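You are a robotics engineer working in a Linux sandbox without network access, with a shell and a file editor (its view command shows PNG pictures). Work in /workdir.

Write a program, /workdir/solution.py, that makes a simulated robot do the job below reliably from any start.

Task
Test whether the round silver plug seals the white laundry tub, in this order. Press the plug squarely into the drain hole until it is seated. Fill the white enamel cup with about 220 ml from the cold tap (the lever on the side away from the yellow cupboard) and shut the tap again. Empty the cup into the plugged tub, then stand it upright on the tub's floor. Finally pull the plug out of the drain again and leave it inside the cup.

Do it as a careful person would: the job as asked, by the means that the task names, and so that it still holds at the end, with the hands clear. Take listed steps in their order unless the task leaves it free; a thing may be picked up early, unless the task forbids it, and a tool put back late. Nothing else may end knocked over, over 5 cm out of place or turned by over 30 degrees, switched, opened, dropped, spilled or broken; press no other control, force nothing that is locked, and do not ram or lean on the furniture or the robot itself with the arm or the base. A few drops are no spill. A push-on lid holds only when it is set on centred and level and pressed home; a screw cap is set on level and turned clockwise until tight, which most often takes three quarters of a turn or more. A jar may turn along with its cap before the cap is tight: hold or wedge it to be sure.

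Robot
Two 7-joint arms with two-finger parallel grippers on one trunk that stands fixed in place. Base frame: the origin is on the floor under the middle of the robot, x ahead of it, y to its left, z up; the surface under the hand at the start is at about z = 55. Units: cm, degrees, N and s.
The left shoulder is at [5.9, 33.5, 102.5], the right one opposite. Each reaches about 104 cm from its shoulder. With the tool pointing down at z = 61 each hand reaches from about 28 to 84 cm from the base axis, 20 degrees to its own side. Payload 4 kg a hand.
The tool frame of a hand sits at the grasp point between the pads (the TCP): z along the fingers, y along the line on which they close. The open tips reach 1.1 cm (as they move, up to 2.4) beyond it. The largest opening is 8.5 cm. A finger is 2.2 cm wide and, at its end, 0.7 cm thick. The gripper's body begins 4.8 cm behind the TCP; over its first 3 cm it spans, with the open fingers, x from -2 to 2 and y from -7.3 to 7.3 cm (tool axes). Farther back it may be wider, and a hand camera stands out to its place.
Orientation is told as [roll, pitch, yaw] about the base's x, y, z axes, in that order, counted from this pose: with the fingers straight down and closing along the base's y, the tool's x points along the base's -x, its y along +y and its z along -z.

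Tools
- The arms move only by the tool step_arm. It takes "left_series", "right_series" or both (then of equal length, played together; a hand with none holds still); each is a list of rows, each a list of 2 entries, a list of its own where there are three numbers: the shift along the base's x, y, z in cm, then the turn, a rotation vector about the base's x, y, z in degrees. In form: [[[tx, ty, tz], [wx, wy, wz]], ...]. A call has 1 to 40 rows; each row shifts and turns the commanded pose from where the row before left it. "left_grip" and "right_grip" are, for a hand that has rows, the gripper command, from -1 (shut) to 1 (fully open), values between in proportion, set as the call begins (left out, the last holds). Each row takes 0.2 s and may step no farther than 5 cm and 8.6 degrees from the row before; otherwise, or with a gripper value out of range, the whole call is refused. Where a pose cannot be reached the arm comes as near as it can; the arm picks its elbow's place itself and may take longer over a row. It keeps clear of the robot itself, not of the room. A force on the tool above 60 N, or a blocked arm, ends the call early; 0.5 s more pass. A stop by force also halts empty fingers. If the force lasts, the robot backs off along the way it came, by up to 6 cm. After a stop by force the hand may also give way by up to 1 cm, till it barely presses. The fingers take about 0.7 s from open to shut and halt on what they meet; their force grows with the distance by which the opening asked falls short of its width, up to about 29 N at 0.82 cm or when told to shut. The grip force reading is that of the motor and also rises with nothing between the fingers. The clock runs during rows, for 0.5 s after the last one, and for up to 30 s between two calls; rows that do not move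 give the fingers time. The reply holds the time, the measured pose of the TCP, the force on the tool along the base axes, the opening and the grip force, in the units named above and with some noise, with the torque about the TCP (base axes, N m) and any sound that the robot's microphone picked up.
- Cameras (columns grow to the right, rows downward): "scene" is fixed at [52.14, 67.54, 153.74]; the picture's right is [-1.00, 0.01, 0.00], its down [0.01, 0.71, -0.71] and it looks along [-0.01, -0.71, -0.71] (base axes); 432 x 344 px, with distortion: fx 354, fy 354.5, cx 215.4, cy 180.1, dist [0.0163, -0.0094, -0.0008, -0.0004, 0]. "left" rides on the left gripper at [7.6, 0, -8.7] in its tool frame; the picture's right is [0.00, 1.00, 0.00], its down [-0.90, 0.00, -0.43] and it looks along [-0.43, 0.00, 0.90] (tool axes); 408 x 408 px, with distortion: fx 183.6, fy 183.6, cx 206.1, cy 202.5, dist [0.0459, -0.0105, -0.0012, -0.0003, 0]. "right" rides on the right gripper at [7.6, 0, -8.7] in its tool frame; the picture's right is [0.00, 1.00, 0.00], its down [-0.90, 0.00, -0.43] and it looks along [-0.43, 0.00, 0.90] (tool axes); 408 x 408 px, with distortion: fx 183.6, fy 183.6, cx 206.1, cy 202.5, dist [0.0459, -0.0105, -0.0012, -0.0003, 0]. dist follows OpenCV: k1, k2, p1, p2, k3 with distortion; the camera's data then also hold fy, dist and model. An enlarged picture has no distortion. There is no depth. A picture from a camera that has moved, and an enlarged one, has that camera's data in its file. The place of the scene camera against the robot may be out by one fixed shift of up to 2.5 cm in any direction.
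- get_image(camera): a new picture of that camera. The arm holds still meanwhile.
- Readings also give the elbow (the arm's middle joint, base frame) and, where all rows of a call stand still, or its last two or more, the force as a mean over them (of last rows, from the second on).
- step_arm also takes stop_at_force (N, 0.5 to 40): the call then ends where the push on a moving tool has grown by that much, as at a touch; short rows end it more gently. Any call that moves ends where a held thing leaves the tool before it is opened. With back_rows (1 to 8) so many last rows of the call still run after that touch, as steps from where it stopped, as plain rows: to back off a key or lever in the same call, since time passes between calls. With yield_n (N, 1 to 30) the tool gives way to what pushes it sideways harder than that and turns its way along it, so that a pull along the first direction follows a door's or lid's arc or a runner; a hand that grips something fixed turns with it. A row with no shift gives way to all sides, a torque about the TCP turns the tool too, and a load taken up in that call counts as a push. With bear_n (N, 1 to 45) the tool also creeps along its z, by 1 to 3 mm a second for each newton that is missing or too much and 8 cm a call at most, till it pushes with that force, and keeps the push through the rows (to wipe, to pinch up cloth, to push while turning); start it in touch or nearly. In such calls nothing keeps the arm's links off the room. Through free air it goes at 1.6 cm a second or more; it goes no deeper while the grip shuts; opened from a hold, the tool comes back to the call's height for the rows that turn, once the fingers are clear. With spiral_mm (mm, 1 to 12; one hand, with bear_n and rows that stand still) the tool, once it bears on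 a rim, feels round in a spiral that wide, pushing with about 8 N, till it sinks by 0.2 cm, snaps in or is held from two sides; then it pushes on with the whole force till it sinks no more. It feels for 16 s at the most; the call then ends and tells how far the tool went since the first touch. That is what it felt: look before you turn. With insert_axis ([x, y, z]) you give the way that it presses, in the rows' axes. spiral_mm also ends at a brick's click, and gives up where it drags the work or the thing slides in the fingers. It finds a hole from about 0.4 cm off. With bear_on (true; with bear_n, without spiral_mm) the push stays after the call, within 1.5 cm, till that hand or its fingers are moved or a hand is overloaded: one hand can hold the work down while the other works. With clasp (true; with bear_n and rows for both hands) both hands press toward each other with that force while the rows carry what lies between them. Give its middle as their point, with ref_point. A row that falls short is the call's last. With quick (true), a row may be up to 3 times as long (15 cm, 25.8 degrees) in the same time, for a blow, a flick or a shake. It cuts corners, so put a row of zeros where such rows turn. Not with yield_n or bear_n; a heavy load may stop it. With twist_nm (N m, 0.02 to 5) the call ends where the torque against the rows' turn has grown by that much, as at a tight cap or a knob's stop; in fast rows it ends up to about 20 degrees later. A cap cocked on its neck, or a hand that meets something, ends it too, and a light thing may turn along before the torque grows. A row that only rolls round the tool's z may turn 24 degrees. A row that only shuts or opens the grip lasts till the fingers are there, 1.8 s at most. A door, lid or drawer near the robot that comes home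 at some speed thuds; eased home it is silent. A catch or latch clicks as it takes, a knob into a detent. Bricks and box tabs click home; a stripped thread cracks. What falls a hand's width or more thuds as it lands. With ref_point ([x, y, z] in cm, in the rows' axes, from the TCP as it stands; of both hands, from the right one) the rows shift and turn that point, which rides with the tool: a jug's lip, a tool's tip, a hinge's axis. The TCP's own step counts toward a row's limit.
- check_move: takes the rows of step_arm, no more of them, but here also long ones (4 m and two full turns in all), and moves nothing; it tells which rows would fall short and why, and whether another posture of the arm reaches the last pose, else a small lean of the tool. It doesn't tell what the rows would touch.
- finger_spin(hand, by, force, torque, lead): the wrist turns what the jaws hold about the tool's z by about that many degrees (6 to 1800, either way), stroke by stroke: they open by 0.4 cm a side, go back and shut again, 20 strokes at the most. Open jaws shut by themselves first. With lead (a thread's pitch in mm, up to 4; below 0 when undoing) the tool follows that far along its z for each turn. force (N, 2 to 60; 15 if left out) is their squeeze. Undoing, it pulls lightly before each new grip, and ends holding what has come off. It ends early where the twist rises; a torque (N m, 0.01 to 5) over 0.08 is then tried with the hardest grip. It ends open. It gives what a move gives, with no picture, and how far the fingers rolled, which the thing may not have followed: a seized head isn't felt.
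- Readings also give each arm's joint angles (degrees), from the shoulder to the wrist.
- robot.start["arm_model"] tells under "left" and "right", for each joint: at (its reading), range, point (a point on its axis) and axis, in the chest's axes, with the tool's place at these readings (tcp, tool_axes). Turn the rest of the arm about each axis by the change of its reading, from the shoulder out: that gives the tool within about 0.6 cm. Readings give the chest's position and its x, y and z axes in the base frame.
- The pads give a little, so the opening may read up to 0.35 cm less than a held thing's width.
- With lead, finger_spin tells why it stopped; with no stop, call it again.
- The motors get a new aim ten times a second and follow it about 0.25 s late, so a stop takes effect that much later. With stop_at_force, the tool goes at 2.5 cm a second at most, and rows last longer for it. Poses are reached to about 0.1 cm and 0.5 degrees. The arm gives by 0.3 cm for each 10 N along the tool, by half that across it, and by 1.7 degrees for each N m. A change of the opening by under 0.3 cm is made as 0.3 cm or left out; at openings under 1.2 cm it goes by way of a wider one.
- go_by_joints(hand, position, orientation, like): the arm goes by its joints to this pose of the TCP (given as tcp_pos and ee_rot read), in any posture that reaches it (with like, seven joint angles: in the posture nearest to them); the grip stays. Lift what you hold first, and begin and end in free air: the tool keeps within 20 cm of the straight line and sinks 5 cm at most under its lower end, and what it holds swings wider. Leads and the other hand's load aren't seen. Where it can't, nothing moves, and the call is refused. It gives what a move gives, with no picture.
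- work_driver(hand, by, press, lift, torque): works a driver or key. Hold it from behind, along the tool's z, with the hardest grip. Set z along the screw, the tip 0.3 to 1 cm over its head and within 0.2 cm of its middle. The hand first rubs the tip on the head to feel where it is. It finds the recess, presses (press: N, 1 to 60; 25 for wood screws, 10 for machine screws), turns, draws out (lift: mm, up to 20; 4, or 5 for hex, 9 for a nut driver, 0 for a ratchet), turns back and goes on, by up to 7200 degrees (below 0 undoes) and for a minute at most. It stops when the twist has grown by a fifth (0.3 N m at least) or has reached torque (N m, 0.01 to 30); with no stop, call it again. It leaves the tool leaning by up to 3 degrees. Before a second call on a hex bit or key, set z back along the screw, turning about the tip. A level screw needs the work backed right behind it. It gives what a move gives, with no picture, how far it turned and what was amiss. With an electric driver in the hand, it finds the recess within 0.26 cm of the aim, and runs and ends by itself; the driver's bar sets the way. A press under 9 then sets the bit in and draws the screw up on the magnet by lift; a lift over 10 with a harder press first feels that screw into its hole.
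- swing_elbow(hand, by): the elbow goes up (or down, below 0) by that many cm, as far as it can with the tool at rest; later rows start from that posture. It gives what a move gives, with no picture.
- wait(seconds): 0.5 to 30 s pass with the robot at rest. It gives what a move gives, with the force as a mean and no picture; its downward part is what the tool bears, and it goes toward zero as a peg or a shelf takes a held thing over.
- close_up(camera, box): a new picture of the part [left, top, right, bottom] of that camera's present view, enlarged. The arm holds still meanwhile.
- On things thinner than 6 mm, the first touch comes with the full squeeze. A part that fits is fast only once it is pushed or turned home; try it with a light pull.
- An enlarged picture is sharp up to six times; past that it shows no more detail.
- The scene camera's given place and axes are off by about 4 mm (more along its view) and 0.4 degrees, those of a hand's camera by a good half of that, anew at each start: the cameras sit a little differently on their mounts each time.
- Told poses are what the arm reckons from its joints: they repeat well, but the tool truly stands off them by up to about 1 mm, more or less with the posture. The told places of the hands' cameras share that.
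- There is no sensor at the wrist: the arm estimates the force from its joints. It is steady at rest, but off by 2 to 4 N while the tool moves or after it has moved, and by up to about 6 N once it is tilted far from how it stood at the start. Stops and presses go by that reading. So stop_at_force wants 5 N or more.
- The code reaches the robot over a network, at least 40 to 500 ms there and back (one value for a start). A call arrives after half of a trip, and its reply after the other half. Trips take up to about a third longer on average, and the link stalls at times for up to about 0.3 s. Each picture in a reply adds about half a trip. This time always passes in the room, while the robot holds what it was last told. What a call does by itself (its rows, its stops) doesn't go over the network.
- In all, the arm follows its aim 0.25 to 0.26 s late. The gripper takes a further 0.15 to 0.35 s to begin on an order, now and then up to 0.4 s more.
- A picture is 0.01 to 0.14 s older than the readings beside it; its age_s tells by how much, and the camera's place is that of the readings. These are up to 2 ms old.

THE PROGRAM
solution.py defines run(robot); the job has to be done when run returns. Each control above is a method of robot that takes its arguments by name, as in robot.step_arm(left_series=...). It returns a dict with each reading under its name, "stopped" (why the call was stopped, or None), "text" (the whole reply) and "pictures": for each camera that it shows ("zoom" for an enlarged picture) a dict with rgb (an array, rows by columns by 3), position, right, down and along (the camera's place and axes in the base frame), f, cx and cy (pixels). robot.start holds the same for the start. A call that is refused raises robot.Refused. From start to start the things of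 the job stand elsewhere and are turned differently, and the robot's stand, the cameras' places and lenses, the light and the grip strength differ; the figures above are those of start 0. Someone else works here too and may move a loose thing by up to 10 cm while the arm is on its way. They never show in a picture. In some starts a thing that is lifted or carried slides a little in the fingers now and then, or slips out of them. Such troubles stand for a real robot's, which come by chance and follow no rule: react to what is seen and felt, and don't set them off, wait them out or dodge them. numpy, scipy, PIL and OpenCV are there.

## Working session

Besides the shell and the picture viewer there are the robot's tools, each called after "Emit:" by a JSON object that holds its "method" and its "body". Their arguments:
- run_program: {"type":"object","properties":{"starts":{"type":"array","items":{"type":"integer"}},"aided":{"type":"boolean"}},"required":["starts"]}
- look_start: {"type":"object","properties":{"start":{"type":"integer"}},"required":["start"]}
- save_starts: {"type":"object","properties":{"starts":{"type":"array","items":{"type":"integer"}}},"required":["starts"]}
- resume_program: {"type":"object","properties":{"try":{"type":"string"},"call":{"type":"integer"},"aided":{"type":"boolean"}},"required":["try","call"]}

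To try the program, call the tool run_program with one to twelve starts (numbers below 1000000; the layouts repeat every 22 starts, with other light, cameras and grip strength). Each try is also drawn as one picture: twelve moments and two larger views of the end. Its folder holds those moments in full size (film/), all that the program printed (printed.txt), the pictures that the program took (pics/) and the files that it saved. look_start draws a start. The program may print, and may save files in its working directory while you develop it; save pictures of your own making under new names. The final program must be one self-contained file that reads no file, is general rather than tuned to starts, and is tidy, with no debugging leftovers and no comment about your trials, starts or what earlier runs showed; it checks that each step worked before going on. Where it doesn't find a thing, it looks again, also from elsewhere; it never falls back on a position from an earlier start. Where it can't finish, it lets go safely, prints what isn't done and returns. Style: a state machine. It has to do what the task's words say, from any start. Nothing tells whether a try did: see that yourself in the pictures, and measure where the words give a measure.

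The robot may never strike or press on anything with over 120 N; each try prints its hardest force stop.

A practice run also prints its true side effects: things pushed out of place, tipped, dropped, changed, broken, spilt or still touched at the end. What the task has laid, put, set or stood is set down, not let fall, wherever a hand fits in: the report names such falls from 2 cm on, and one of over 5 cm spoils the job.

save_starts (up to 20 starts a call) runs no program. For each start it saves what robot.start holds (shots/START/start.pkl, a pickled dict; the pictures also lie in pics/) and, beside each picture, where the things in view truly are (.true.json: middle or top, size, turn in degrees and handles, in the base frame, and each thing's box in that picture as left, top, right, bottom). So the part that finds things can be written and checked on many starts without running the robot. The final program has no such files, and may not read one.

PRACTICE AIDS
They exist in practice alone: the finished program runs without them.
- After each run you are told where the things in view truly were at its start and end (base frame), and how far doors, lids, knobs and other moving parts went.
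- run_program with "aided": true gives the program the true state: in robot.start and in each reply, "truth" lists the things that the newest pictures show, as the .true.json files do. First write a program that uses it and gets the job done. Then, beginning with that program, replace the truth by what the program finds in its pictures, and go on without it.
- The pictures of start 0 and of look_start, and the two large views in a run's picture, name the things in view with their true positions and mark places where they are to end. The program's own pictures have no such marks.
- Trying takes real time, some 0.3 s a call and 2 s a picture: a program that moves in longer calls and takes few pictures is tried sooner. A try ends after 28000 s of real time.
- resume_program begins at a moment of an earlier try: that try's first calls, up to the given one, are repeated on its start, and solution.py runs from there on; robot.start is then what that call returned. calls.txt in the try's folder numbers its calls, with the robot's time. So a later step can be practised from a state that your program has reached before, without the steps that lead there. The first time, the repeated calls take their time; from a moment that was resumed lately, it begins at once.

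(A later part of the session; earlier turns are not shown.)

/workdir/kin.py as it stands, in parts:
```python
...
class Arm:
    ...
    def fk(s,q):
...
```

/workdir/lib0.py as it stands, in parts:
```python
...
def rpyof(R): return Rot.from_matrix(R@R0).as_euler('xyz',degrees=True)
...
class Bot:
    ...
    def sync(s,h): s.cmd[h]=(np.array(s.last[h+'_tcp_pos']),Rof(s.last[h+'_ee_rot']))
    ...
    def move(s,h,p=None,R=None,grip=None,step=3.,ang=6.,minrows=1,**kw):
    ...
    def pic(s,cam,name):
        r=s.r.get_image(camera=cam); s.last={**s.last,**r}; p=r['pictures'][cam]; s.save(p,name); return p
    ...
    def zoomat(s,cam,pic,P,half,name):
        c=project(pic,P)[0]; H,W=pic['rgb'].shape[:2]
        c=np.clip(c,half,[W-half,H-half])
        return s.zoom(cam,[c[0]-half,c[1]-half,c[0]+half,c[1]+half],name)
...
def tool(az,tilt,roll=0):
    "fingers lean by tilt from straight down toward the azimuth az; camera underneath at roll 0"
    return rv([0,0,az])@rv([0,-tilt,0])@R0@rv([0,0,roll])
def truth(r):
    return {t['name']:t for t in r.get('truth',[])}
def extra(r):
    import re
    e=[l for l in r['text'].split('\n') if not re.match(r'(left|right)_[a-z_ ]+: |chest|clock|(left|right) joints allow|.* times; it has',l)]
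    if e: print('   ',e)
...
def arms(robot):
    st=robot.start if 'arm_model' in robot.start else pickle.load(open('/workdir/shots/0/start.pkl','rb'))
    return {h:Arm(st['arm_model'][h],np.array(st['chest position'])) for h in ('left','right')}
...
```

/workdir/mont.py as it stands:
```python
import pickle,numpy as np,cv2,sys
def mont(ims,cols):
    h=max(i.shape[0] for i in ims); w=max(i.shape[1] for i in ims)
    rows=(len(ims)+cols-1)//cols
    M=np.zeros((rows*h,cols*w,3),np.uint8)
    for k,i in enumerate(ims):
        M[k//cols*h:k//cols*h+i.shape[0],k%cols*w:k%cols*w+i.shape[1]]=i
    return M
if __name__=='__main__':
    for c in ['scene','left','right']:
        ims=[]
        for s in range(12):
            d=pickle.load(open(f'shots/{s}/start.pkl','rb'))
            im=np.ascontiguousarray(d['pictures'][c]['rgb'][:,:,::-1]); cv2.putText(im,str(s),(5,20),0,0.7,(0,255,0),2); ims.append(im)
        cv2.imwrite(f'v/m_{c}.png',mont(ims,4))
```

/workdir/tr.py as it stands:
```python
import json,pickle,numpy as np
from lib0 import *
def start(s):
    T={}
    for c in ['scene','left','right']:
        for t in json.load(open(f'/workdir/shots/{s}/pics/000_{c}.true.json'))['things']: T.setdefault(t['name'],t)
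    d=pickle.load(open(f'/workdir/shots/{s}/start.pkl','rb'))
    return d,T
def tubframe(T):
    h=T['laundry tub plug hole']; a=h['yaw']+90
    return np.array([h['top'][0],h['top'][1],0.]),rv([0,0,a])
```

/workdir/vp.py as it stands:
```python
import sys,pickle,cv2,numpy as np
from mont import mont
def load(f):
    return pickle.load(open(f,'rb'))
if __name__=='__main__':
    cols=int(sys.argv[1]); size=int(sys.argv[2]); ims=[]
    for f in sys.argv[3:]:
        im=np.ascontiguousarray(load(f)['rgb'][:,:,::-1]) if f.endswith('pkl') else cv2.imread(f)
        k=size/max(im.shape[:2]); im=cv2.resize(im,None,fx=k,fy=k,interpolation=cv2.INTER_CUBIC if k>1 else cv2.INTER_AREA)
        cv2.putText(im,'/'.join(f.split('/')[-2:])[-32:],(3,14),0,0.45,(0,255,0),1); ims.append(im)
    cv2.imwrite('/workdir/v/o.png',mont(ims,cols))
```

View /workdir/v/o.png

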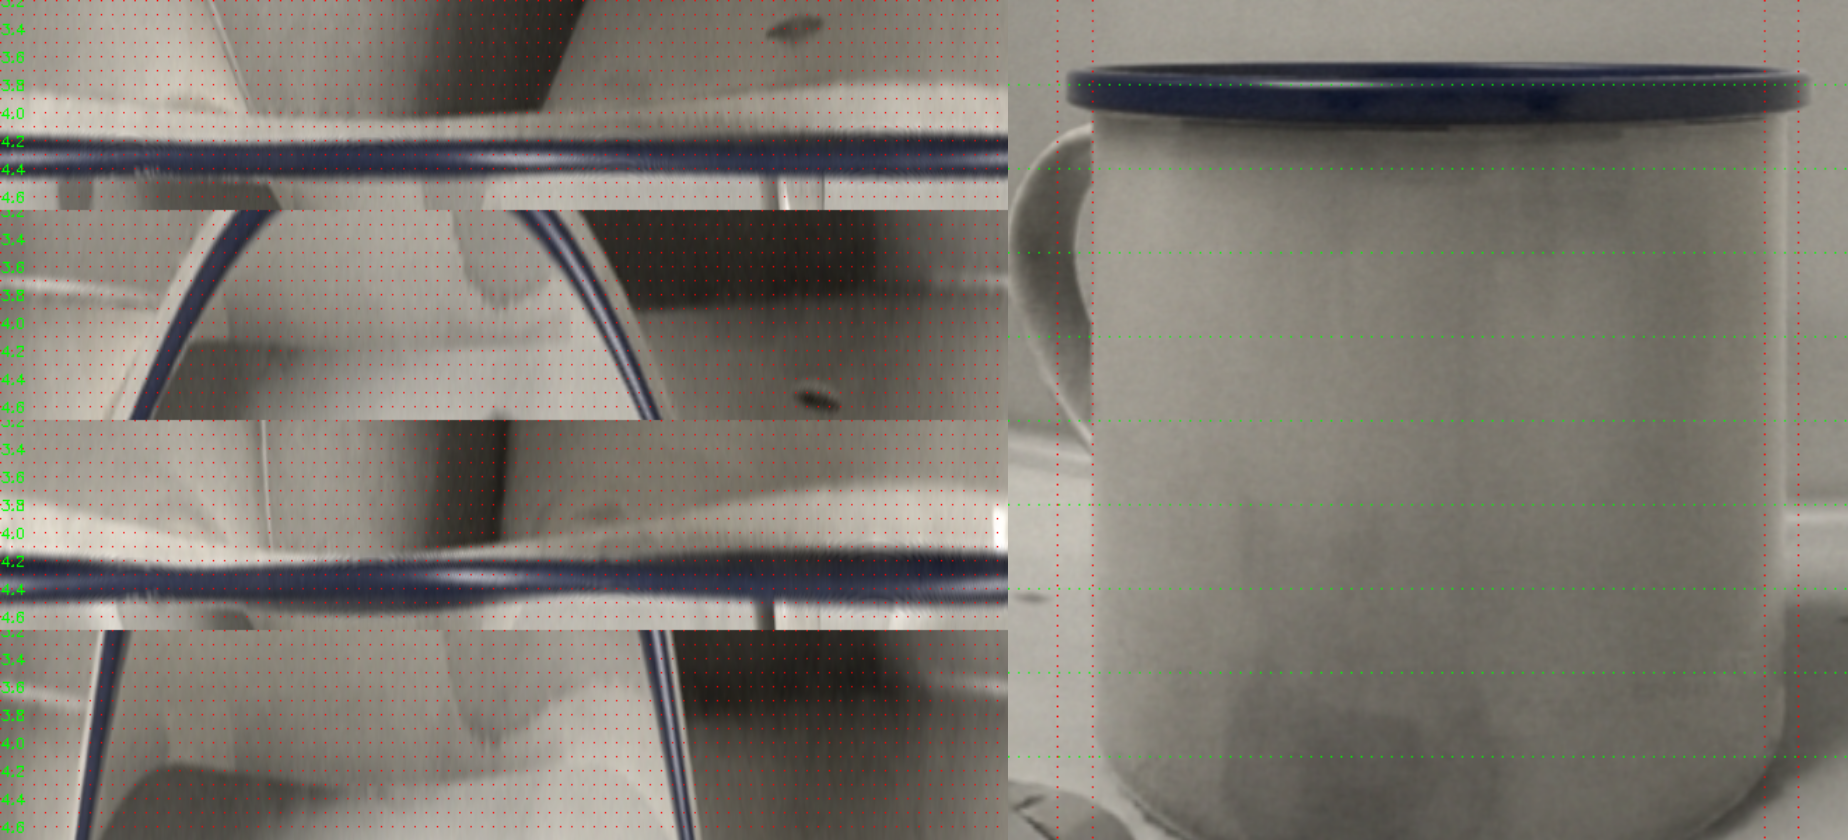

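```bash
cd /workdir; cat > t3.py <<'E'
from tr import *
for s in range(22):
    d,T=start(s); o,R=tubframe(T)
    f=lambda n:(R.T@(np.array(T[n]['centre'])-o))[:2].round(1) if n in T else None
    c=T.get('mixing cup')
    print(s,o[:2],T['laundry tub plug hole']['yaw']+90,T['laundry tub plug hole']['top'][2],'plug',f('plug'),'cup',f('mixing cup'),c and round(c['yaw']-T['laundry tub plug hole']['yaw']-90),'L',np.round(d['left_tcp_pos']),np.round(d['left_ee_rot']),'R',np.round(d['right_tcp_pos']),np.round(d['right_ee_rot']),list(T)[7:])
E
python3 t3.py; ls runs/013_start3/film; cat runs/013_start3/calls.txt | tail -40 | cut -c1-200; python3 -c "
import pickle;d=pickle.load(open('/workdir/shots/0/start.pkl','rb'));print(d['arm_model']['left']);print(d['text'])"
```

```text
0 [51.3  0. ] 0.0 55.0 plug [26.3 10.1] cup [  7.1 -11. ] -158 L [ 43.  17. 111.] [0. 0. 0.] R [ 41. -20. 114.] [ 0. -0.  0.] ['cold tap']
1 [64.6 -6.2] 45.0 55.0 plug [25.6 19.2] cup [  4.7 -12.5] 72 L [ 32.  56. 111.] [ 0.  0. -0.] R [ 40. -23. 115.] [ 0. -0.  0.] []
2 [64.6  0.9] 45.0 55.0 plug [28.1 20.3] cup [5.3 6.9] -15 L [ 29.  59. 119.] [0. 0. 0.] R [ 36. -12. 118.] [0. 0. 0.] []
3 [56.3 -5. ] 0.0 55.0 plug [23.9 17.9] cup [11.7 -0.5] -77 L [ 35.  14. 120.] [0. 0. 0.] R [ 34. -15. 117.] [0. 0. 0.] []
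4 [64.6 -6.2] 45.0 55.0 plug [25.2 16.5] cup [  1.1 -12.4] -129 L [ 33.  56. 116.] [ 0. -0.  0.] R [ 43. -17. 113.] [0. 0. 0.] []
5 [51.3  0. ] 0.0 55.0 plug [29.1 16.3] cup [-17.9 -17.9] 81 L [ 34.  54. 113.] [ 0. -0.  0.] R [ 33. -19. 119.] [0. 0. 0.] []
6 [64.6 -6.2] 45.0 55.0 plug [27.3  8.3] cup [-16.3   5.1] 100 L [ 33.  55. 119.] [ 0.  0. -0.] R [ 34. -15. 117.] [0. 0. 0.] []
7 [68.1 -2.6] 45.0 55.0 plug [29.2 11.7] cup [-12.9 -17.2] -207 L [ 33.  55. 119.] [0. 0. 0.] R [ 42. -18. 115.] [0. 0. 0.] []
8 [64.6 -6.2] 45.0 55.0 plug [26.8 14.2] cup [-7.5 -7.5] -6 L [ 33.  55. 120.] [0. 0. 0.] R [ 39. -24. 117.] [0. 0. 0.] []
9 [64.6 -6.2] 45.0 55.0 plug [24.1 13.1] cup [ 7.  -5.3] -138 L [ 32.  56. 119.] [0. 0. 0.] R [ 44. -15. 111.] [0. 0. 0.] []
10 [71.6 -6.2] 45.0 55.0 plug [23.8 14.7] cup [-19.3 -11.8] 29 L [ 34.  53. 120.] [-0. -0.  0.] R [ 37. -27. 113.] [0. 0. 0.] []
11 [64.6 -6.2] 45.0 55.0 plug [24.8 23. ] cup [-18.7  -2.9] -92 L [ 34.  54. 117.] [0. 0. 0.] R [ 40. -22. 114.] [0. 0. 0.] []
12 [64.6 -6.2] 45.0 55.0 plug [28.8 10.7] cup [-18.2  -0.2] -23 L [ 34.  54. 116.] [ 0. -0.  0.] R [ 42. -19. 115.] [ 0. -0.  0.] []
13 [61.3  0. ] 0.0 55.0 plug [25.8  6.9] cup [ 1.9 -9.9] -77 L [ 35.  13. 120.] [0. 0. 0.] R [ 35. -13. 115.] [0. 0. 0.] []
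14 [64.6 -6.2] 45.0 55.0 plug [29.4 22.5] cup [-9.9 -0.1] -92 L [ 32.  56. 111.] [0. 0. 0.] R [ 34. -15. 120.] [ 0. -0.  0.] []
15 [64.6 -6.2] 45.0 55.0 plug [26.5 15.3] cup [-10.4 -18.9] -107 L [ 34.  54. 120.] [0. 0. 0.] R [ 42. -19. 115.] [ 0. -0.  0.] []
16 [64.6 -6.2] 45.0 55.0 plug [23.3  5.8] cup [-11.1 -17.9] 37 L [ 34.  53. 111.] [0. 0. 0.] R [ 33. -17. 122.] [0. 0. 0.] []
17 [64.6 -6.2] 45.0 55.0 plug [24.1 13.5] cup [  9.5 -13.9] 11 L [ 33.  56. 119.] [-0.  0.  0.] R [ 41. -21. 116.] [0. 0. 0.] []
18 [61.3  0. ] 0.0 55.0 plug [24.4 11.9] cup [-15.9   4.7] -121 L [ 39.  24. 117.] [0. 0. 0.] R [ 36. -11. 119.] [0. 0. 0.] []
19 [64.6 -6.2] 45.0 55.0 plug [26.4 15. ] cup [-11.2 -12. ] -67 L [ 35.  13. 120.] [ 0.  0. -0.] R [ 31. -21. 123.] [0. 0. 0.] []
20 [56.3 -5. ] 0.0 55.0 plug [28.6  7.3] cup [ -3.9 -11.2] 146 L [ 36.  11. 118.] [0. 0. 0.] R [ 40. -23. 117.] [0. 0. 0.] []
21 [55.  41.3] 90.0 55.0 plug [24.2 17.4] cup [-2.7  8.1] -166 L [ 34.  42. 121.] [ 0.  0. -0.] R [ 37.   4. 111.] [0. 0. 0.] []
00_117s.png
01_127s.png
02_135s.png
03_135s.png
04_143s.png
05_151s.png
06_160s.png
07_169s.png
08_178s.png
09_178s.png
10_187s.png
11_192s.png
82 139.9 s wait
83 140.3 s close_up
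84 142.8 s wait
85 143.2 s close_up
86 145.7 s wait
87 146.0 s close_up
88 148.5 s wait
89 148.9 s close_up
90 151.4 s wait
91 151.8 s close_up
92 154.3 s wait
93 154.7 s close_up
94 157.2 s wait
95 157.5 s close_up
96 160.1 s wait
97 160.4 s close_up
98 162.9 s wait
99 163.3 s close_up
100 165.8 s wait
101 166.2 s close_up
102 168.7 s wait
103 169.1 s close_up
104 171.6 s wait
105 172.0 s close_up
106 174.5 s wait
107 174.8 s close_up
108 177.4 s wait
109 177.7 s close_up
110 180.2 s wait
111 180.6 s close_up
112 182.2 s step_arm
113 182.5 s get_image
114 184.5 s wait
115 184.9 s close_up
116 186.9 s wait
117 187.2 s close_up
118 189.3 s wait
119 189.7 s close_up
120 191.7 s wait
121 192.1 s close_up
{'at': [-10.14, 16.34, -45.48, 80.59, 11.61, 87.84, 145.28], 'range': [[-175.0, 175.0], [-126.0, 126.0], [-175.0, 175.0], [2.0, 145.0], [-175.0, 175.0], [-117.0, 117.0], [-175.0, 175.0]], 'point': [[6.0, 33.0, -12.84], [5.91, 33.53, 0.0], [11.62, 35.2, 20.19], [17.1, 35.72, 40.5], [33.89, 23.38, 39.85], [42.59, 17.36, 39.45], [42.59, 17.35, 22.7]], 'axis': [[0.0, 0.0, -1.0], [-0.1761, 0.9844, 0.0], [0.277, 0.0496, 0.9596], [0.55, 0.8107, -0.2006], [0.8226, -0.5674, -0.0377], [0.5678, 0.8232, 0.0005], [0.0003, 0.0005, -1.0]], 'slides': [False, False, False, False, False, False, False], 'tcp': [42.59, 17.36, 8.5], 'tool_axes': [[-1.0, -0.0022, -0.0003], [-0.0022, 1.0, 0.0005], [0.0003, 0.0005, -1.0]]}
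clock: 0.0
left_tcp_pos: [42.58, 17.36, 110.96]
left_ee_rot: [0.0, 0.0, 0.1]
left_wrist_force: [0.0, 0.0, 0.0]
left_ft_torque: [0.0, 0.0, 0.0]
left_width: 8.51
left_grasp_force: 0.0
left_joint angles: [-10.1, 16.3, -45.5, 80.6, 11.6, 87.8, 145.3]
left_elbow: [17.12, 35.71, 143.0]
right_tcp_pos: [41.49, -19.93, 113.76]
right_ee_rot: [0.0, -0.2, 0.0]
right_wrist_force: [0.0, 0.0, 0.0]
right_ft_torque: [0.0, 0.0, 0.0]
right_width: 8.51
right_grasp_force: 0.1
right_joint angles: [-19.9, 14.3, -53.1, 79.0, 11.5, 92.0, 148.1]
right_elbow: [15.11, -37.1, 143.4]
chest position: [0.01, 0.01, 102.48]
chest axes: [[1.0, 0.0, 0.0], [0.0, 1.0, 0.0], [0.0, 0.0, 1.0]]
```

View /workdir/runs/013_start3/film.png

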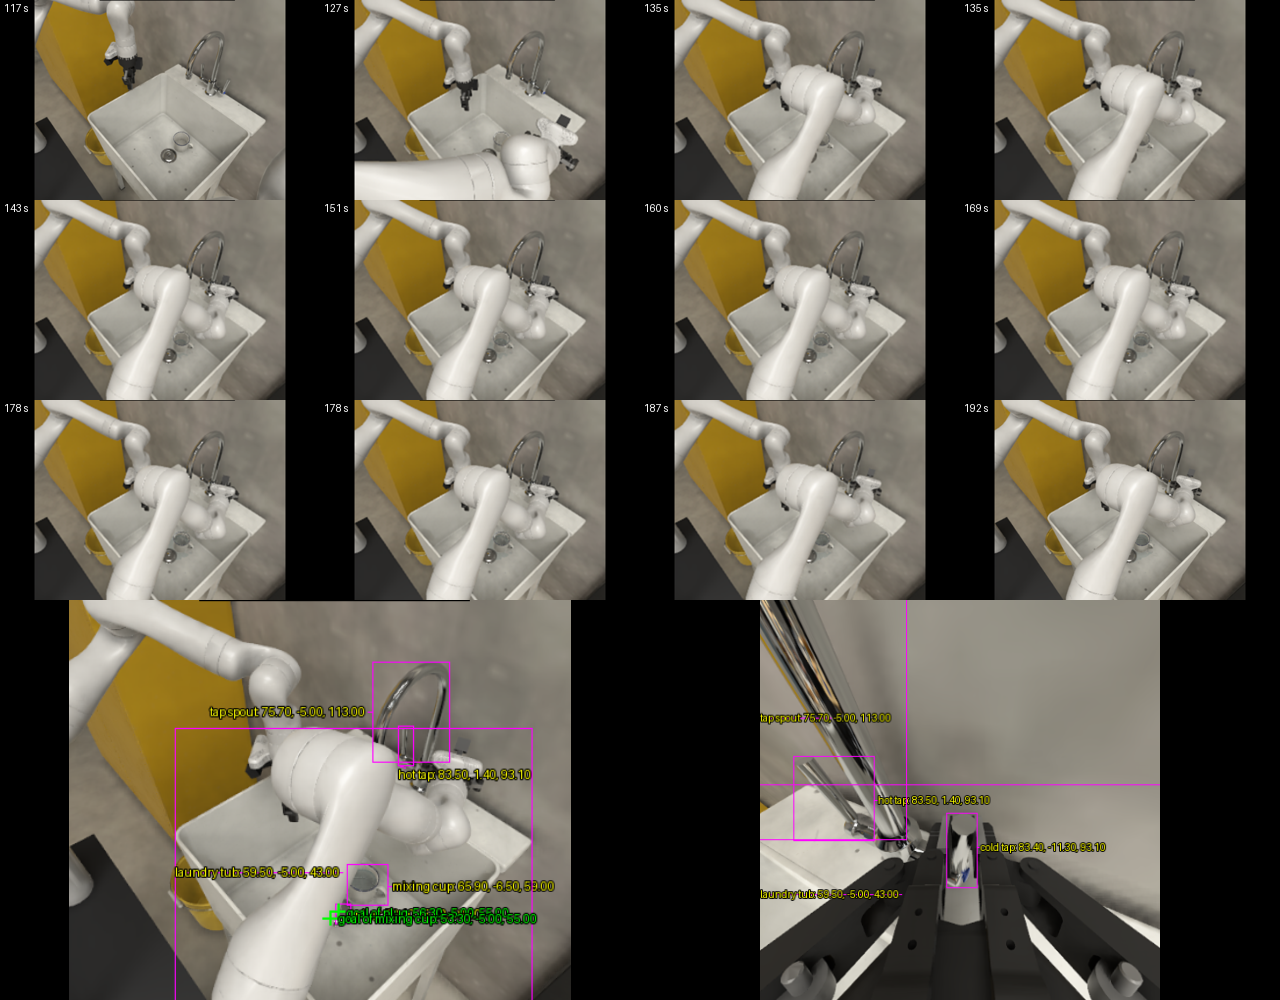

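```bash
cd /workdir; cat > solution.py <<'E'
import sys; sys.path.insert(0,'/workdir')
from lib0 import *
def run(robot):
    b=Bot(robot); A=arms(robot); h='right'
    rng=np.random.default_rng(1)
    for k,m in enumerate([10,20,30,45,60,90,30,30]):
        q0=np.array(b.last[h+'_joint angles'])
        while True:
            d=rng.uniform(-1,1,7); d*=m/np.abs(d).max(); q=q0+d
            if (q<A[h].lo+10).any() or (q>A[h].hi-10).any(): continue
            Q=q0+np.linspace(0,1,20)[:,None]*d; p,R,P,_=A[h].fk(Q)
            if p[:,2].min()>102 and p[:,0].max()<62 and p[:,0].min()>25 and p[:,1].max()<-8 and p[:,1].min()>-55 and P[:,3:,2].min()>105 and P[:,:,0].max()<62 and P[:,:,1].max()<-8: break
        t=b.last['clock']
        try:
            b.last=robot.go_by_joints(hand=h,position=p[-1].tolist(),orientation=rpyof(R[-1]).tolist(),like=q.tolist())
            print(m,'dt',round(b.last['clock']-t,1),'dq',d.round(0),'err',(np.array(b.last[h+'_joint angles'])-q).round(1),'sink',round(min(p[0,2],p[-1,2])-p[:,2].min(),1)); extra(b.last)
        except robot.Refused as e: print(m,'refused',e)
    b.sync(h)
    h='left'
    def cupnow(tag):
        b.pic('scene','s'); t=truth(b.last).get('mixing cup')
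        if t is None:
            b.pic(h,'s'); t=truth(b.last).get('mixing cup')
        ax=np.array(t['centre'][:2])-1.6*np.array([np.cos(np.radians(t['yaw'])),np.sin(np.radians(t['yaw']))])
        print(tag,t,ax.round(2)); return ax
    ax=cupnow('start')
    b.move(h,[45,10,95],tool(0,0),grip=-0.3)
    for k,(tilt,dz) in enumerate([(0,1.2),(0,0.3),(0,-0.6),(35,0.8),(35,0.0),(35,-0.8)]):
        g=np.array([ax[0],ax[1]+4.05,63+dz]); R=tool(0,tilt)
        if tilt: R=tool(-50,tilt); n=R[:,1]; g=np.r_[ax+4.05*n[:2],63+dz]
        b.move(h,g+[0,0,6],R,grip=-0.3); b.move(h,g,R,step=1.5)
        b.move(h,grip=-1,minrows=6); cupnow('gripped %s %s'%(tilt,dz))
        b.move(h,g+[0,0,3],step=1); r=robot.wait(seconds=1.5); print(r[h+'_mean force'],r[h+'_ft_torque'],r[h+'_width']); cupnow('lifted')
        b.pic(h,'held%d'%k); p=b.pic('scene','sc%d'%k); b.zoomat('scene',p,g,40,'z%d'%k)
        b.move(h,g,step=0.7); b.move(h,grip=-0.3,minrows=6); b.move(h,g+[0,0,6]); ax=cupnow('down')
E
```

```text
(no output)
```

Emit:
{"method": "run_program", "body": {"starts": [18], "aided": true}}

```text
start 18: the program ran to its end; ended at 145 s after 94 calls; force stops 0; side effects: none; picture: runs/016_start18/film.png
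truly, at the start (base frame, cm): plug middle [85.7, 11.9, 87.3], turned -111.0 degrees; laundry tub plug hole top [61.3, 0.0, 55.0], turned -90.0 degrees; mixing cup middle [45.4, 4.7, 59.0], turned -121.0 degrees; laundry tub middle [64.4, 0.0, 43.0], turned -90.0 degrees; laundry tub inside top [58.3, 0.0, 55.0], turned -90.0 degrees
truly, at the end (base frame, cm): plug middle [85.7, 11.9, 87.3], turned -111.0 degrees; laundry tub plug hole top [61.3, 0.0, 55.0], turned -90.0 degrees; mixing cup middle [50.6, 5.1, 59.0], turned -83.0 degrees; laundry tub middle [64.4, 0.0, 43.0], turned -90.0 degrees; laundry tub inside top [58.3, 0.0, 55.0], turned -90.0 degrees; hot tap middle [88.5, 6.4, 93.1], turned to 0.0 degrees (shut 0.0, open 85.0)
truly, parts that move: tap spout turns from 0 (shut) to 60 (open) degrees: 0 at the start, 0 to 0 on the way, 0 at the end; hot tap turns from 0 (shut) to 85 (open) degrees: 0 at the start, 0 to 0 on the way, 0 at the end
lt': 0, 'foot_top_z': [55.0, 63.0], 'handles': [[46.8, -0.4, 60.1]]} [48.33  6.67]
move t 108.0 [51.56, 9.21, 68.95] [-0.1, -34.9, -50.1] F [0.3, -0.9, 0.6] w 2.97 0.0 
move t 109.6 [51.54, 9.24, 62.98] [-0.1, -34.9, -50.1] F [0.6, 1.2, 2.3] w 2.97 0.0 
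move t 112.3 [51.5, 9.25, 63.05] [-0.5, -34.9, -49.8] F [0.7, 0.5, 4.9] w 0.97 30.9 
gripped 35 0.0 {'name': 'mixing cup', 'centre': [48.9, 4.8, 59.0], 'size': [11.8, 8.6, 8.0], 'yaw': -92.0, 'tilt': 0, 'foot_top_z': [55.0, 63.1], 'handles': [[48.7, -0.9, 60.1]]} [48.96  6.4 ]
move t 114.2 [51.58, 9.28, 66.01] [0.1, -34.9, -50.2] F [-0.4, -1.1, 1.2] w 0.84 30.7 
[-0.77, -1.12, 1.04] [0.31, 0.05, -0.01] 0.84
lifted {'name': 'mixing cup', 'centre': [49.3, 5.1, 61.4], 'size': [11.8, 8.6, 8.0], 'yaw': -92.0, 'tilt': 7, 'foot_top_z': [56.6, 66.2], 'handles': [[48.9, -0.6, 62.2]]} [49.36  6.7 ]
move t 120.5 [51.82, 9.32, 63.62] [-0.7, -35.0, -49.8] F [1.8, 3.5, 10.8] w 0.84 31.5 
move t 124.0 [51.8, 9.22, 63.63] [-1.4, -35.0, -49.4] F [0.6, -0.5, 1.2] w 2.97 0.2 
move t 125.2 [51.51, 9.27, 69.05] [0.0, -34.9, -50.2] F [-1.6, 1.9, 1.5] w 2.97 0.0 
down {'name': 'mixing cup', 'centre': [49.5, 5.0, 59.0], 'size': [11.8, 8.6, 8.0], 'yaw': -89.0, 'tilt': 0, 'foot_top_z': [55.0, 63.0], 'handles': [[49.6, -0.7, 60.1]]} [49.47  6.6 ]
move t 126.8 [52.66, 9.24, 68.2] [-0.1, -34.9, -50.2] F [0.0, 1.0, 2.0] w 2.97 0.2 
move t 128.4 [52.7, 9.16, 62.23] [-0.1, -35.0, -50.2] F [-0.6, -0.1, 1.3] w 2.97 0.1 
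move t 131.1 [52.7, 9.15, 62.28] [-0.7, -34.9, -49.5] F [-0.8, -1.6, 3.7] w 1.03 30.8 
gripped 35 -0.8 {'name': 'mixing cup', 'centre': [50.3, 4.9, 59.0], 'size': [11.8, 8.6, 8.0], 'yaw': -84.0, 'tilt': 1, 'foot_top_z': [55.0, 63.1], 'handles': [[50.9, -0.7, 60.1]]} [50.13  6.49]
move t 133.0 [52.67, 9.2, 65.16] [0.1, -34.9, -50.0] F [-0.2, -0.9, -1.5] w 0.97 30.6 
[-0.22, -1.04, -1.22] [0.3, -0.06, -0.05] 0.97
lifted {'name': 'mixing cup', 'centre': [50.4, 5.2, 61.6], 'size': [11.8, 8.6, 8.0], 'yaw': -85.0, 'tilt': 5, 'foot_top_z': [57.1, 66.2], 'handles': [[50.8, -0.5, 62.5]]} [50.26  6.79]
move t 139.3 [52.87, 9.13, 62.62] [-1.0, -35.2, -49.5] F [0.6, 1.4, 9.8] w 0.97 30.9 
move t 142.8 [52.85, 9.11, 62.62] [-1.1, -35.1, -49.4] F [0.9, 1.0, 2.9] w 2.97 0.1 
move t 144.0 [52.73, 9.23, 68.18] [0.1, -35.0, -50.0] F [-0.9, -0.3, 1.1] w 2.97 0.1 
down {'name': 'mixing cup', 'centre': [50.6, 5.1, 59.0], 'size': [11.8, 8.6, 8.0], 'yaw': -83.0, 'tilt': 0, 'foot_top_z': [55.0, 63.0], 'handles': [[51.3, -0.5, 60.1]]} [50.41  6.69]
```

```bash
cd /workdir; head -c 7500 runs/016_start18/printed.txt | cut -c1-220; python3 vp.py 4 400 runs/016_start18/z{0,1,2,4}.pkl runs/016_start18/held{0,1,2,4}.pkl
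```

```text
10 dt 2.1 dq [-5. -0. 10. 10.  5.  1. -5.] err [-3.4  0.  -4.2 -0.1  0.4  0.  -0.7] sink 0.0
20 dt 2.8 dq [ 15.   9.  14. -15.  14. -15. -20.] err [-0.1 -0.1 -0.3 -0.1  0.2  0.1 -0.2] sink 0.0
30 dt 3.1 dq [ 23. -30.  22. -23.  -9. -13.  13.] err [-1.   0.4  0.4 -0.4 -1.6  0.2  0.7] sink 0.0
45 dt 3.0 dq [ -6.  11.  45.  30. -18.  -7. -18.] err [-0.7  0.4  0.  -0.  -0.8  0.   0.4] sink 0.0
60 dt 4.5 dq [-21.  -4. -60. -45.  10. -18.  47.] err [ 1.8 -0.3  0.6  0.5  1.6 -0.4 -0.7] sink 0.0
90 dt 5.6 dq [-82. -11. -82.   9.  26.  17. -90.] err [ 0.5 -0.2  1.2  0.4 -1.  -0.4  0.4] sink 0.0
30 dt 2.5 dq [  9.  18. -26.   7.  23. -22.  30.] err [ 2.3 -0.8  4.4  0.2 -2.8 -0.9  1.1] sink 0.0
30 dt 2.7 dq [ 19.  -7.  23. -13. -10. -20.  30.] err [ 0.8 -0.   0.2  0.2  1.4  0.1 -0.9] sink 0.0
start {'name': 'mixing cup', 'centre': [45.4, 4.7, 59.0], 'size': [11.8, 8.6, 8.0], 'yaw': -121.0, 'tilt': 0, 'foot_top_z': [55.0, 63.0], 'handles': [[42.5, -0.1, 60.1]]} [46.22  6.07]
move t 29.6 [45.06, 9.95, 94.96] [0.1, -0.1, 0.1] F [-1.0, 2.2, 2.6] w 2.93 0.0 
move t 32.3 [46.3, 10.03, 70.12] [0.1, -0.1, 0.1] F [-1.4, 0.5, 0.3] w 2.93 0.0 
move t 33.9 [46.36, 10.06, 64.13] [0.0, -0.2, 0.1] F [-0.6, 1.4, 1.9] w 2.93 0.0 
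move t 36.6 [46.31, 10.05, 64.17] [-0.3, -0.2, 0.1] F [-0.4, 1.1, 3.4] w 0.79 31.2 
gripped 0 1.2 {'name': 'mixing cup', 'centre': [45.7, 4.8, 59.0], 'size': [11.8, 8.6, 8.0], 'yaw': -119.0, 'tilt': 0, 'foot_top_z': [55.0, 63.1], 'handles': [[42.9, -0.2, 60.1]]} [46.48  6.2 ]
move t 38.5 [46.28, 10.15, 67.17] [0.1, -0.1, 0.1] F [-0.1, 0.7, -0.7] w 0.73 30.8 
[-0.26, 0.6, -0.5] [-0.07, -0.12, -0.06] 0.73
lifted {'name': 'mixing cup', 'centre': [45.6, 5.8, 61.1], 'size': [11.8, 8.6, 8.0], 'yaw': -120.0, 'tilt': 12, 'foot_top_z': [55.6, 66.5], 'handles': [[42.8, 0.7, 61.1]]} [46.4   7.19]
move t 44.8 [46.41, 10.02, 64.41] [-0.4, -0.4, 0.1] F [0.6, 2.3, 4.8] w 0.77 31.0 
move t 47.6 [46.43, 10.0, 64.43] [-0.5, -0.5, 0.1] F [0.1, 2.0, 0.9] w 2.99 0.0 
move t 48.9 [46.36, 10.1, 70.17] [0.1, -0.3, 0.1] F [-1.0, 0.5, -1.0] w 2.99 0.1 
down {'name': 'mixing cup', 'centre': [45.7, 5.1, 59.0], 'size': [11.8, 8.6, 8.0], 'yaw': -120.0, 'tilt': 0, 'foot_top_z': [55.0, 63.0], 'handles': [[42.9, 0.2, 60.1]]} [46.5   6.49]
move t 50.5 [46.57, 10.51, 69.21] [0.1, -0.1, 0.1] F [-2.0, 0.5, 0.3] w 2.99 0.0 
move t 52.1 [46.59, 10.46, 63.19] [0.1, -0.1, 0.1] F [-0.2, 1.3, 0.2] w 2.99 0.1 
move t 54.8 [46.59, 10.43, 63.36] [-0.4, -0.3, 0.1] F [0.3, 0.1, 2.9] w 0.79 30.9 
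gripped 0 0.3 {'name': 'mixing cup', 'centre': [45.9, 5.2, 59.0], 'size': [11.8, 8.6, 8.0], 'yaw': -118.0, 'tilt': 1, 'foot_top_z': [54.9, 63.1], 'handles': [[43.3, 0.1, 60.1]]} [46.65  6.61]
move t 56.7 [46.59, 10.49, 66.26] [0.2, -0.1, 0.1] F [-0.1, 0.2, -1.8] w 0.77 30.8 
[0.07, 0.17, -1.78] [-0.02, -0.09, -0.07] 0.77
lifted {'name': 'mixing cup', 'centre': [45.9, 5.7, 61.4], 'size': [11.8, 8.6, 8.0], 'yaw': -118.0, 'tilt': 7, 'foot_top_z': [56.5, 66.3], 'handles': [[43.3, 0.6, 61.8]]} [46.65  7.11]
move t 63.0 [46.71, 10.45, 63.5] [-0.3, -0.3, 0.2] F [-0.9, 2.0, 4.4] w 0.77 30.7 
move t 66.0 [46.71, 10.44, 63.5] [-0.4, -0.3, 0.2] F [-1.0, 0.5, 0.5] w 2.99 0.0 
move t 67.3 [46.54, 10.52, 69.26] [-0.2, 0.1, 0.1] F [-0.1, 0.0, 0.5] w 2.99 0.1 
down {'name': 'mixing cup', 'centre': [46.1, 5.4, 59.0], 'size': [11.8, 8.6, 8.0], 'yaw': -118.0, 'tilt': 0, 'foot_top_z': [55.0, 63.0], 'handles': [[43.4, 0.4, 60.1]]} [46.85  6.81]
move t 68.8 [46.95, 10.83, 68.35] [-0.2, 0.1, 0.2] F [-2.2, 0.4, 1.4] w 2.99 0.1 
move t 70.7 [46.91, 10.79, 62.31] [-0.2, 0.2, 0.1] F [-1.2, 2.1, 1.1] w 2.99 0.1 
move t 73.3 [46.98, 10.81, 62.43] [-0.4, -0.1, 0.0] F [-0.7, 1.4, 3.4] w 0.79 30.6 
gripped 0 -0.6 {'name': 'mixing cup', 'centre': [46.3, 5.6, 59.0], 'size': [11.8, 8.6, 8.0], 'yaw': -116.0, 'tilt': 1, 'foot_top_z': [54.9, 63.2], 'handles': [[43.8, 0.4, 60.0]]} [47.    7.04]
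move t 75.5 [46.85, 10.87, 65.36] [0.2, -0.1, 0.1] F [-1.1, -0.5, 0.2] w 0.79 30.6 
[-1.09, -0.68, 0.13] [0.19, -0.24, -0.13] 0.79
lifted {'name': 'mixing cup', 'centre': [46.2, 5.7, 61.8], 'size': [11.8, 8.6, 8.0], 'yaw': -116.0, 'tilt': 3, 'foot_top_z': [57.4, 66.2], 'handles': [[43.8, 0.6, 62.6]]} [46.9   7.14]
move t 81.7 [46.99, 10.85, 62.49] [-0.3, -0.1, 0.0] F [-0.9, 1.9, 4.3] w 0.77 30.9 
move t 85.0 [46.98, 10.83, 62.5] [-0.4, -0.1, 0.1] F [-0.8, 0.6, 0.7] w 2.99 0.1 
move t 86.5 [46.91, 10.87, 68.35] [0.0, 0.0, 0.1] F [-1.3, 0.9, 0.8] w 2.99 0.1 
down {'name': 'mixing cup', 'centre': [46.3, 5.7, 59.0], 'size': [11.8, 8.6, 8.0], 'yaw': -116.0, 'tilt': 0, 'foot_top_z': [55.0, 63.0], 'handles': [[43.8, 0.6, 60.1]]} [47.    7.14]
move t 90.0 [50.22, 9.76, 69.83] [0.2, -35.1, -49.9] F [-0.7, 0.1, 2.8] w 2.99 0.0 
move t 91.7 [50.29, 9.68, 63.72] [0.0, -35.0, -50.2] F [-1.2, 0.6, 3.0] w 2.99 0.2 
move t 94.1 [50.26, 9.69, 63.76] [-0.1, -35.0, -50.1] F [-0.7, 0.3, 4.0] w 0.79 30.6 
gripped 35 0.8 {'name': 'mixing cup', 'centre': [47.5, 5.1, 59.0], 'size': [11.8, 8.6, 8.0], 'yaw': -102.0, 'tilt': 0, 'foot_top_z': [55.0, 63.0], 'handles': [[46.3, -0.5, 60.1]]} [47.83  6.67]
move t 96.1 [50.16, 9.71, 66.8] [0.1, -34.9, -50.3] F [-0.6, -2.3, -0.4] w 0.73 30.9 
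[-0.55, -2.24, -0.31] [0.25, -0.08, -0.09] 0.73
lifted {'name': 'mixing cup', 'centre': [48.0, 5.4, 61.2], 'size': [11.8, 8.6, 8.0], 'yaw': -102.0, 'tilt': 9, 'foot_top_z': [56.1, 66.3], 'handles': [[46.7, -0.2, 61.7]]} [48.33  6.97]
move t 102.3 [50.45, 9.71, 64.19] [-0.4, -35.3, -49.9] F [1.6, 0.0, 8.2] w 0.77 30.4 
move t 105.2 [50.46, 9.7, 64.18] [-0.6, -35.2, -49.8] F [-0.3, -0.6, 1.4] w 2.97 0.1 
move t 106.4 [50.19, 9.76, 69.74] [0.0, -34.8, -50.2] F [0.5, -0.3, 2.0] w 2.97 0.2 
down {'name': 'mixing cup', 'centre': [48.0, 5.1, 59.0], 'size': [11.8, 8.6, 8.0], 'yaw': -102.0, 'tilt': 0, 'foot_top_z': [55.0, 63.0], 'handles': [[46.8, -0.4, 60.1]]} [48.33  6.67]
move t 108.0 [51.56, 9.21, 68.95] [-0.1, -34.9, -50.1] F [0.3, -0.9, 0.6] w 2.97 0.0 
move t 109.6 [51.54, 9.24, 62.98] [-0.1, -34.9, -50.1] F [0.6, 1.2, 2.3] w 2.97 0.0 
move t 112.3 [51.5, 9.25, 63.05] [-0.5, -34.9, -49.8] F [0.7, 0.5, 4.9] w 0.97 30.9 
gripped 35 0.0 {'name': 'mixing cup', 'centre': [48.9, 4.8, 59.0], 'size': [11.8, 8.6, 8.0], 'yaw': -92.0, 'tilt': 0, 'foot_top_z': [55.0, 63.1], 'handles': [[48.7, -0.9, 60.1]]} [48.96  6.4 ]
move t 114.2 [51.58, 9.28, 66.01] [0.1, -34.9, -50.2] F [-0.4, -1.1, 1.2] w 0.84 30.7 
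[-0.77, -1.12, 1.04] [0.31, 0.05, -0.01] 0.84
lifted {'name': 'mixing cup', 'centre': [49.3, 5.1, 61.4], 'size': [11.8, 8.6, 8.0], 'yaw': -92.0, 'tilt': 7, 'foot_top_z': [56.6, 66.2], 'handles': [[48.9, -0.6, 62.2]]} [49.36  6.7 ]
move t 120.5 [51.82, 9.32, 63.62] [-0.7, -35.0, -49.8] F [1.8, 3.5, 10.8] w 0.84 31.5 
move t 124.0 [51.8, 9.22, 63.63] [-1.4, -35.0, -49.4] F [0.6, -0.5, 1.2] w 2.97 0.2 
move t 125.2 [51.51, 9.27, 69.05] [0.0, -34.9, -50.2] F [-1.6, 1.9, 1.5] w 2.97 0.0 
down {'name': 'mixing cup', 'centre': [49.5, 5.0, 59.0], 'size': [11.8, 8.6, 8.0], 'yaw': -89.0, 'tilt': 0, 'foot_top_z': [55.0, 63.0], 'handles': [[49.6, -0.7, 60.1]]} [49.47  6.6 ]
move t 126.8 [52.66, 9.24, 68.2] [-0.1, -34.9, -50.2] F [0.0, 1.0, 2.0] w 2.97 0.2 
move t 128.4 [52.7, 9.16, 62.23] [-0.1, -35.0, -50.2] F [-0.6, -0.1, 1.3] w 2.97 0.1 
move t 131.1 [52.7, 9.15, 62.28] [-0.7, -34.9, -49.5] F [-0.8, -1.6, 3.7] w 1.03 30.8 
gripped 35 -0.8 {'name': 'mixing cup', 'centre': [50.3, 4.9, 59.0], 'size': [11.8, 8.6, 8.0], 'yaw': -84.0, 'tilt': 1, 'foot_top_z': [55.0, 63.1], 'handles': [[50.9, -0.7, 60.1]]} [50.13  6.49]
move t 133.0 [52.
```

View /workdir/v/o.png

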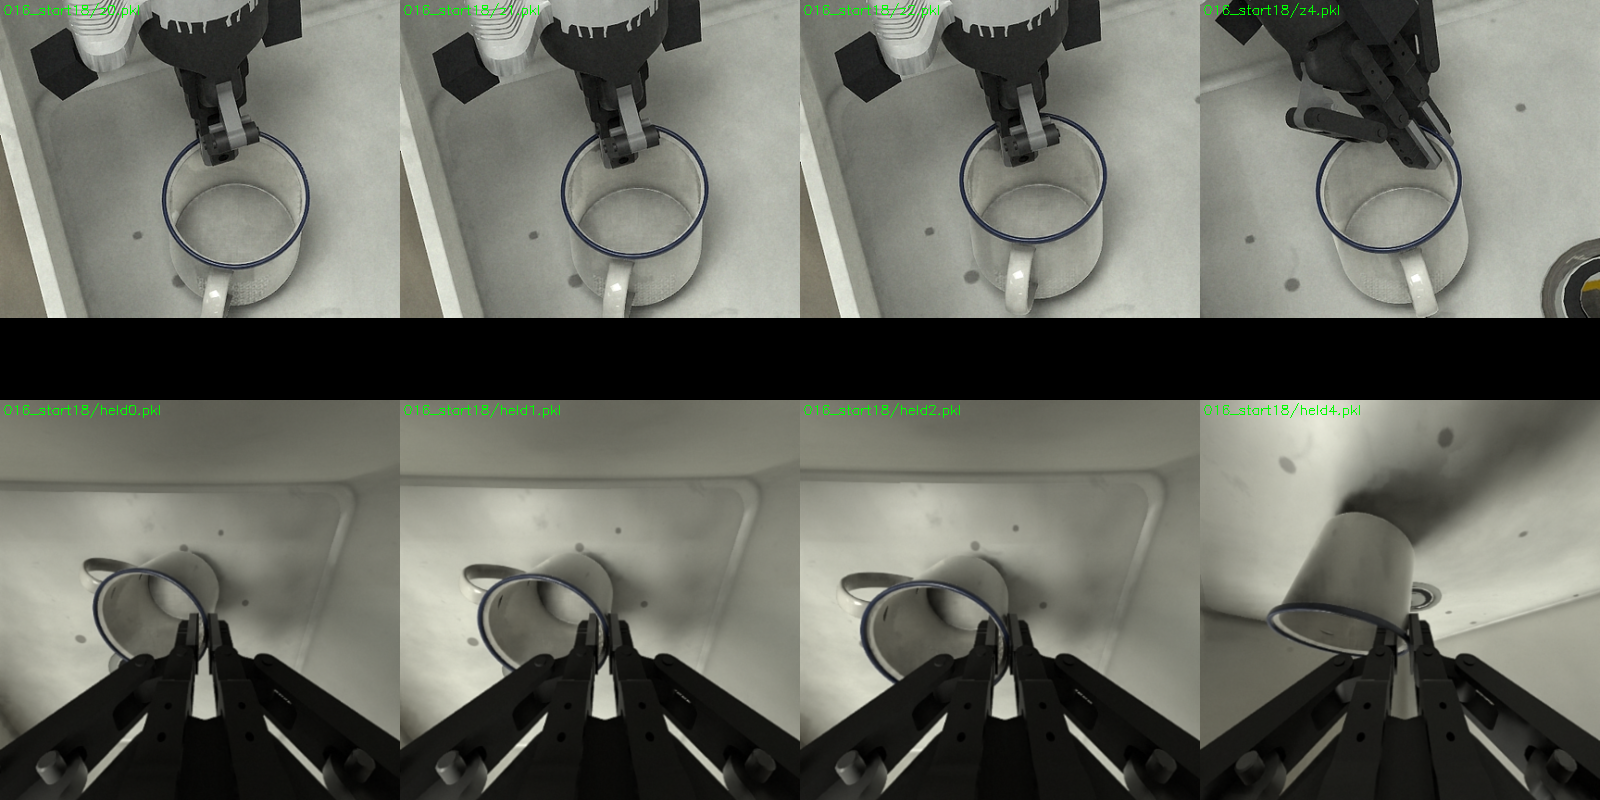

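```bash
cd /workdir; ls runs/016_start18/pics | head -12; f=$(ls runs/016_start18/pics/*zoom*.json | head -1); cat $f; echo; ls runs/005_start3 runs/006_start3 runs/004_start3 runs/012_start13 runs/003_start0| tr '\n' ' '; du -sh runs; df -h . | tail -1
```

```text
000_left.json
000_left.png
000_right.json
000_right.png
000_scene.json
000_scene.png
013_scene.json
013_scene.png
019_scene.json
019_scene.png
022_scene.json
022_scene.png
{"position": [34.53, -55.09, 160.55], "right": [0.9393, -0.343, 0.0], "down": [-0.2393, -0.6554, -0.7163], "along": [0.2457, 0.6729, -0.6977], "f": 2004.2, "cx": 419.4, "cy": -239.7, "age_s": 0.063}
runs/003_start0: calls.txt cup1.pkl cup_s.pkl dr0.pkl dr1.pkl drain_s.pkl film film.png pics plug_l0.pkl plug_l1.pkl plug_s.pkl printed.txt solution.py tap0.pkl tap1.pkl tap_s.pkl  runs/004_start3: a0.pkl a1.pkl a2.pkl a3.pkl b0.pkl b1.pkl b2.pkl b3.pkl b4.pkl b5.pkl calls.txt film film.png pics printed.txt solution.py  runs/005_start3: a0.pkl a1.pkl calls.txt film film.png g0.pkl g1.pkl g2.pkl g3.pkl l0.pkl l1.pkl l2.pkl l3.pkl m0.pkl m1.pkl m2.pkl m3.pkl pics printed.txt solution.py  runs/006_start3: a0.pkl b0.pkl b1.pkl b2.pkl b3.pkl b5.pkl calls.txt film film.png pics printed.txt solution.py  runs/012_start13: calls.txt film film.png h0.pkl h1.pkl h2.pkl h3.pkl h4.pkl pics printed.txt solution.py 170M	runs
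/dev/vda        252G  1.6G   80G   2% /
```

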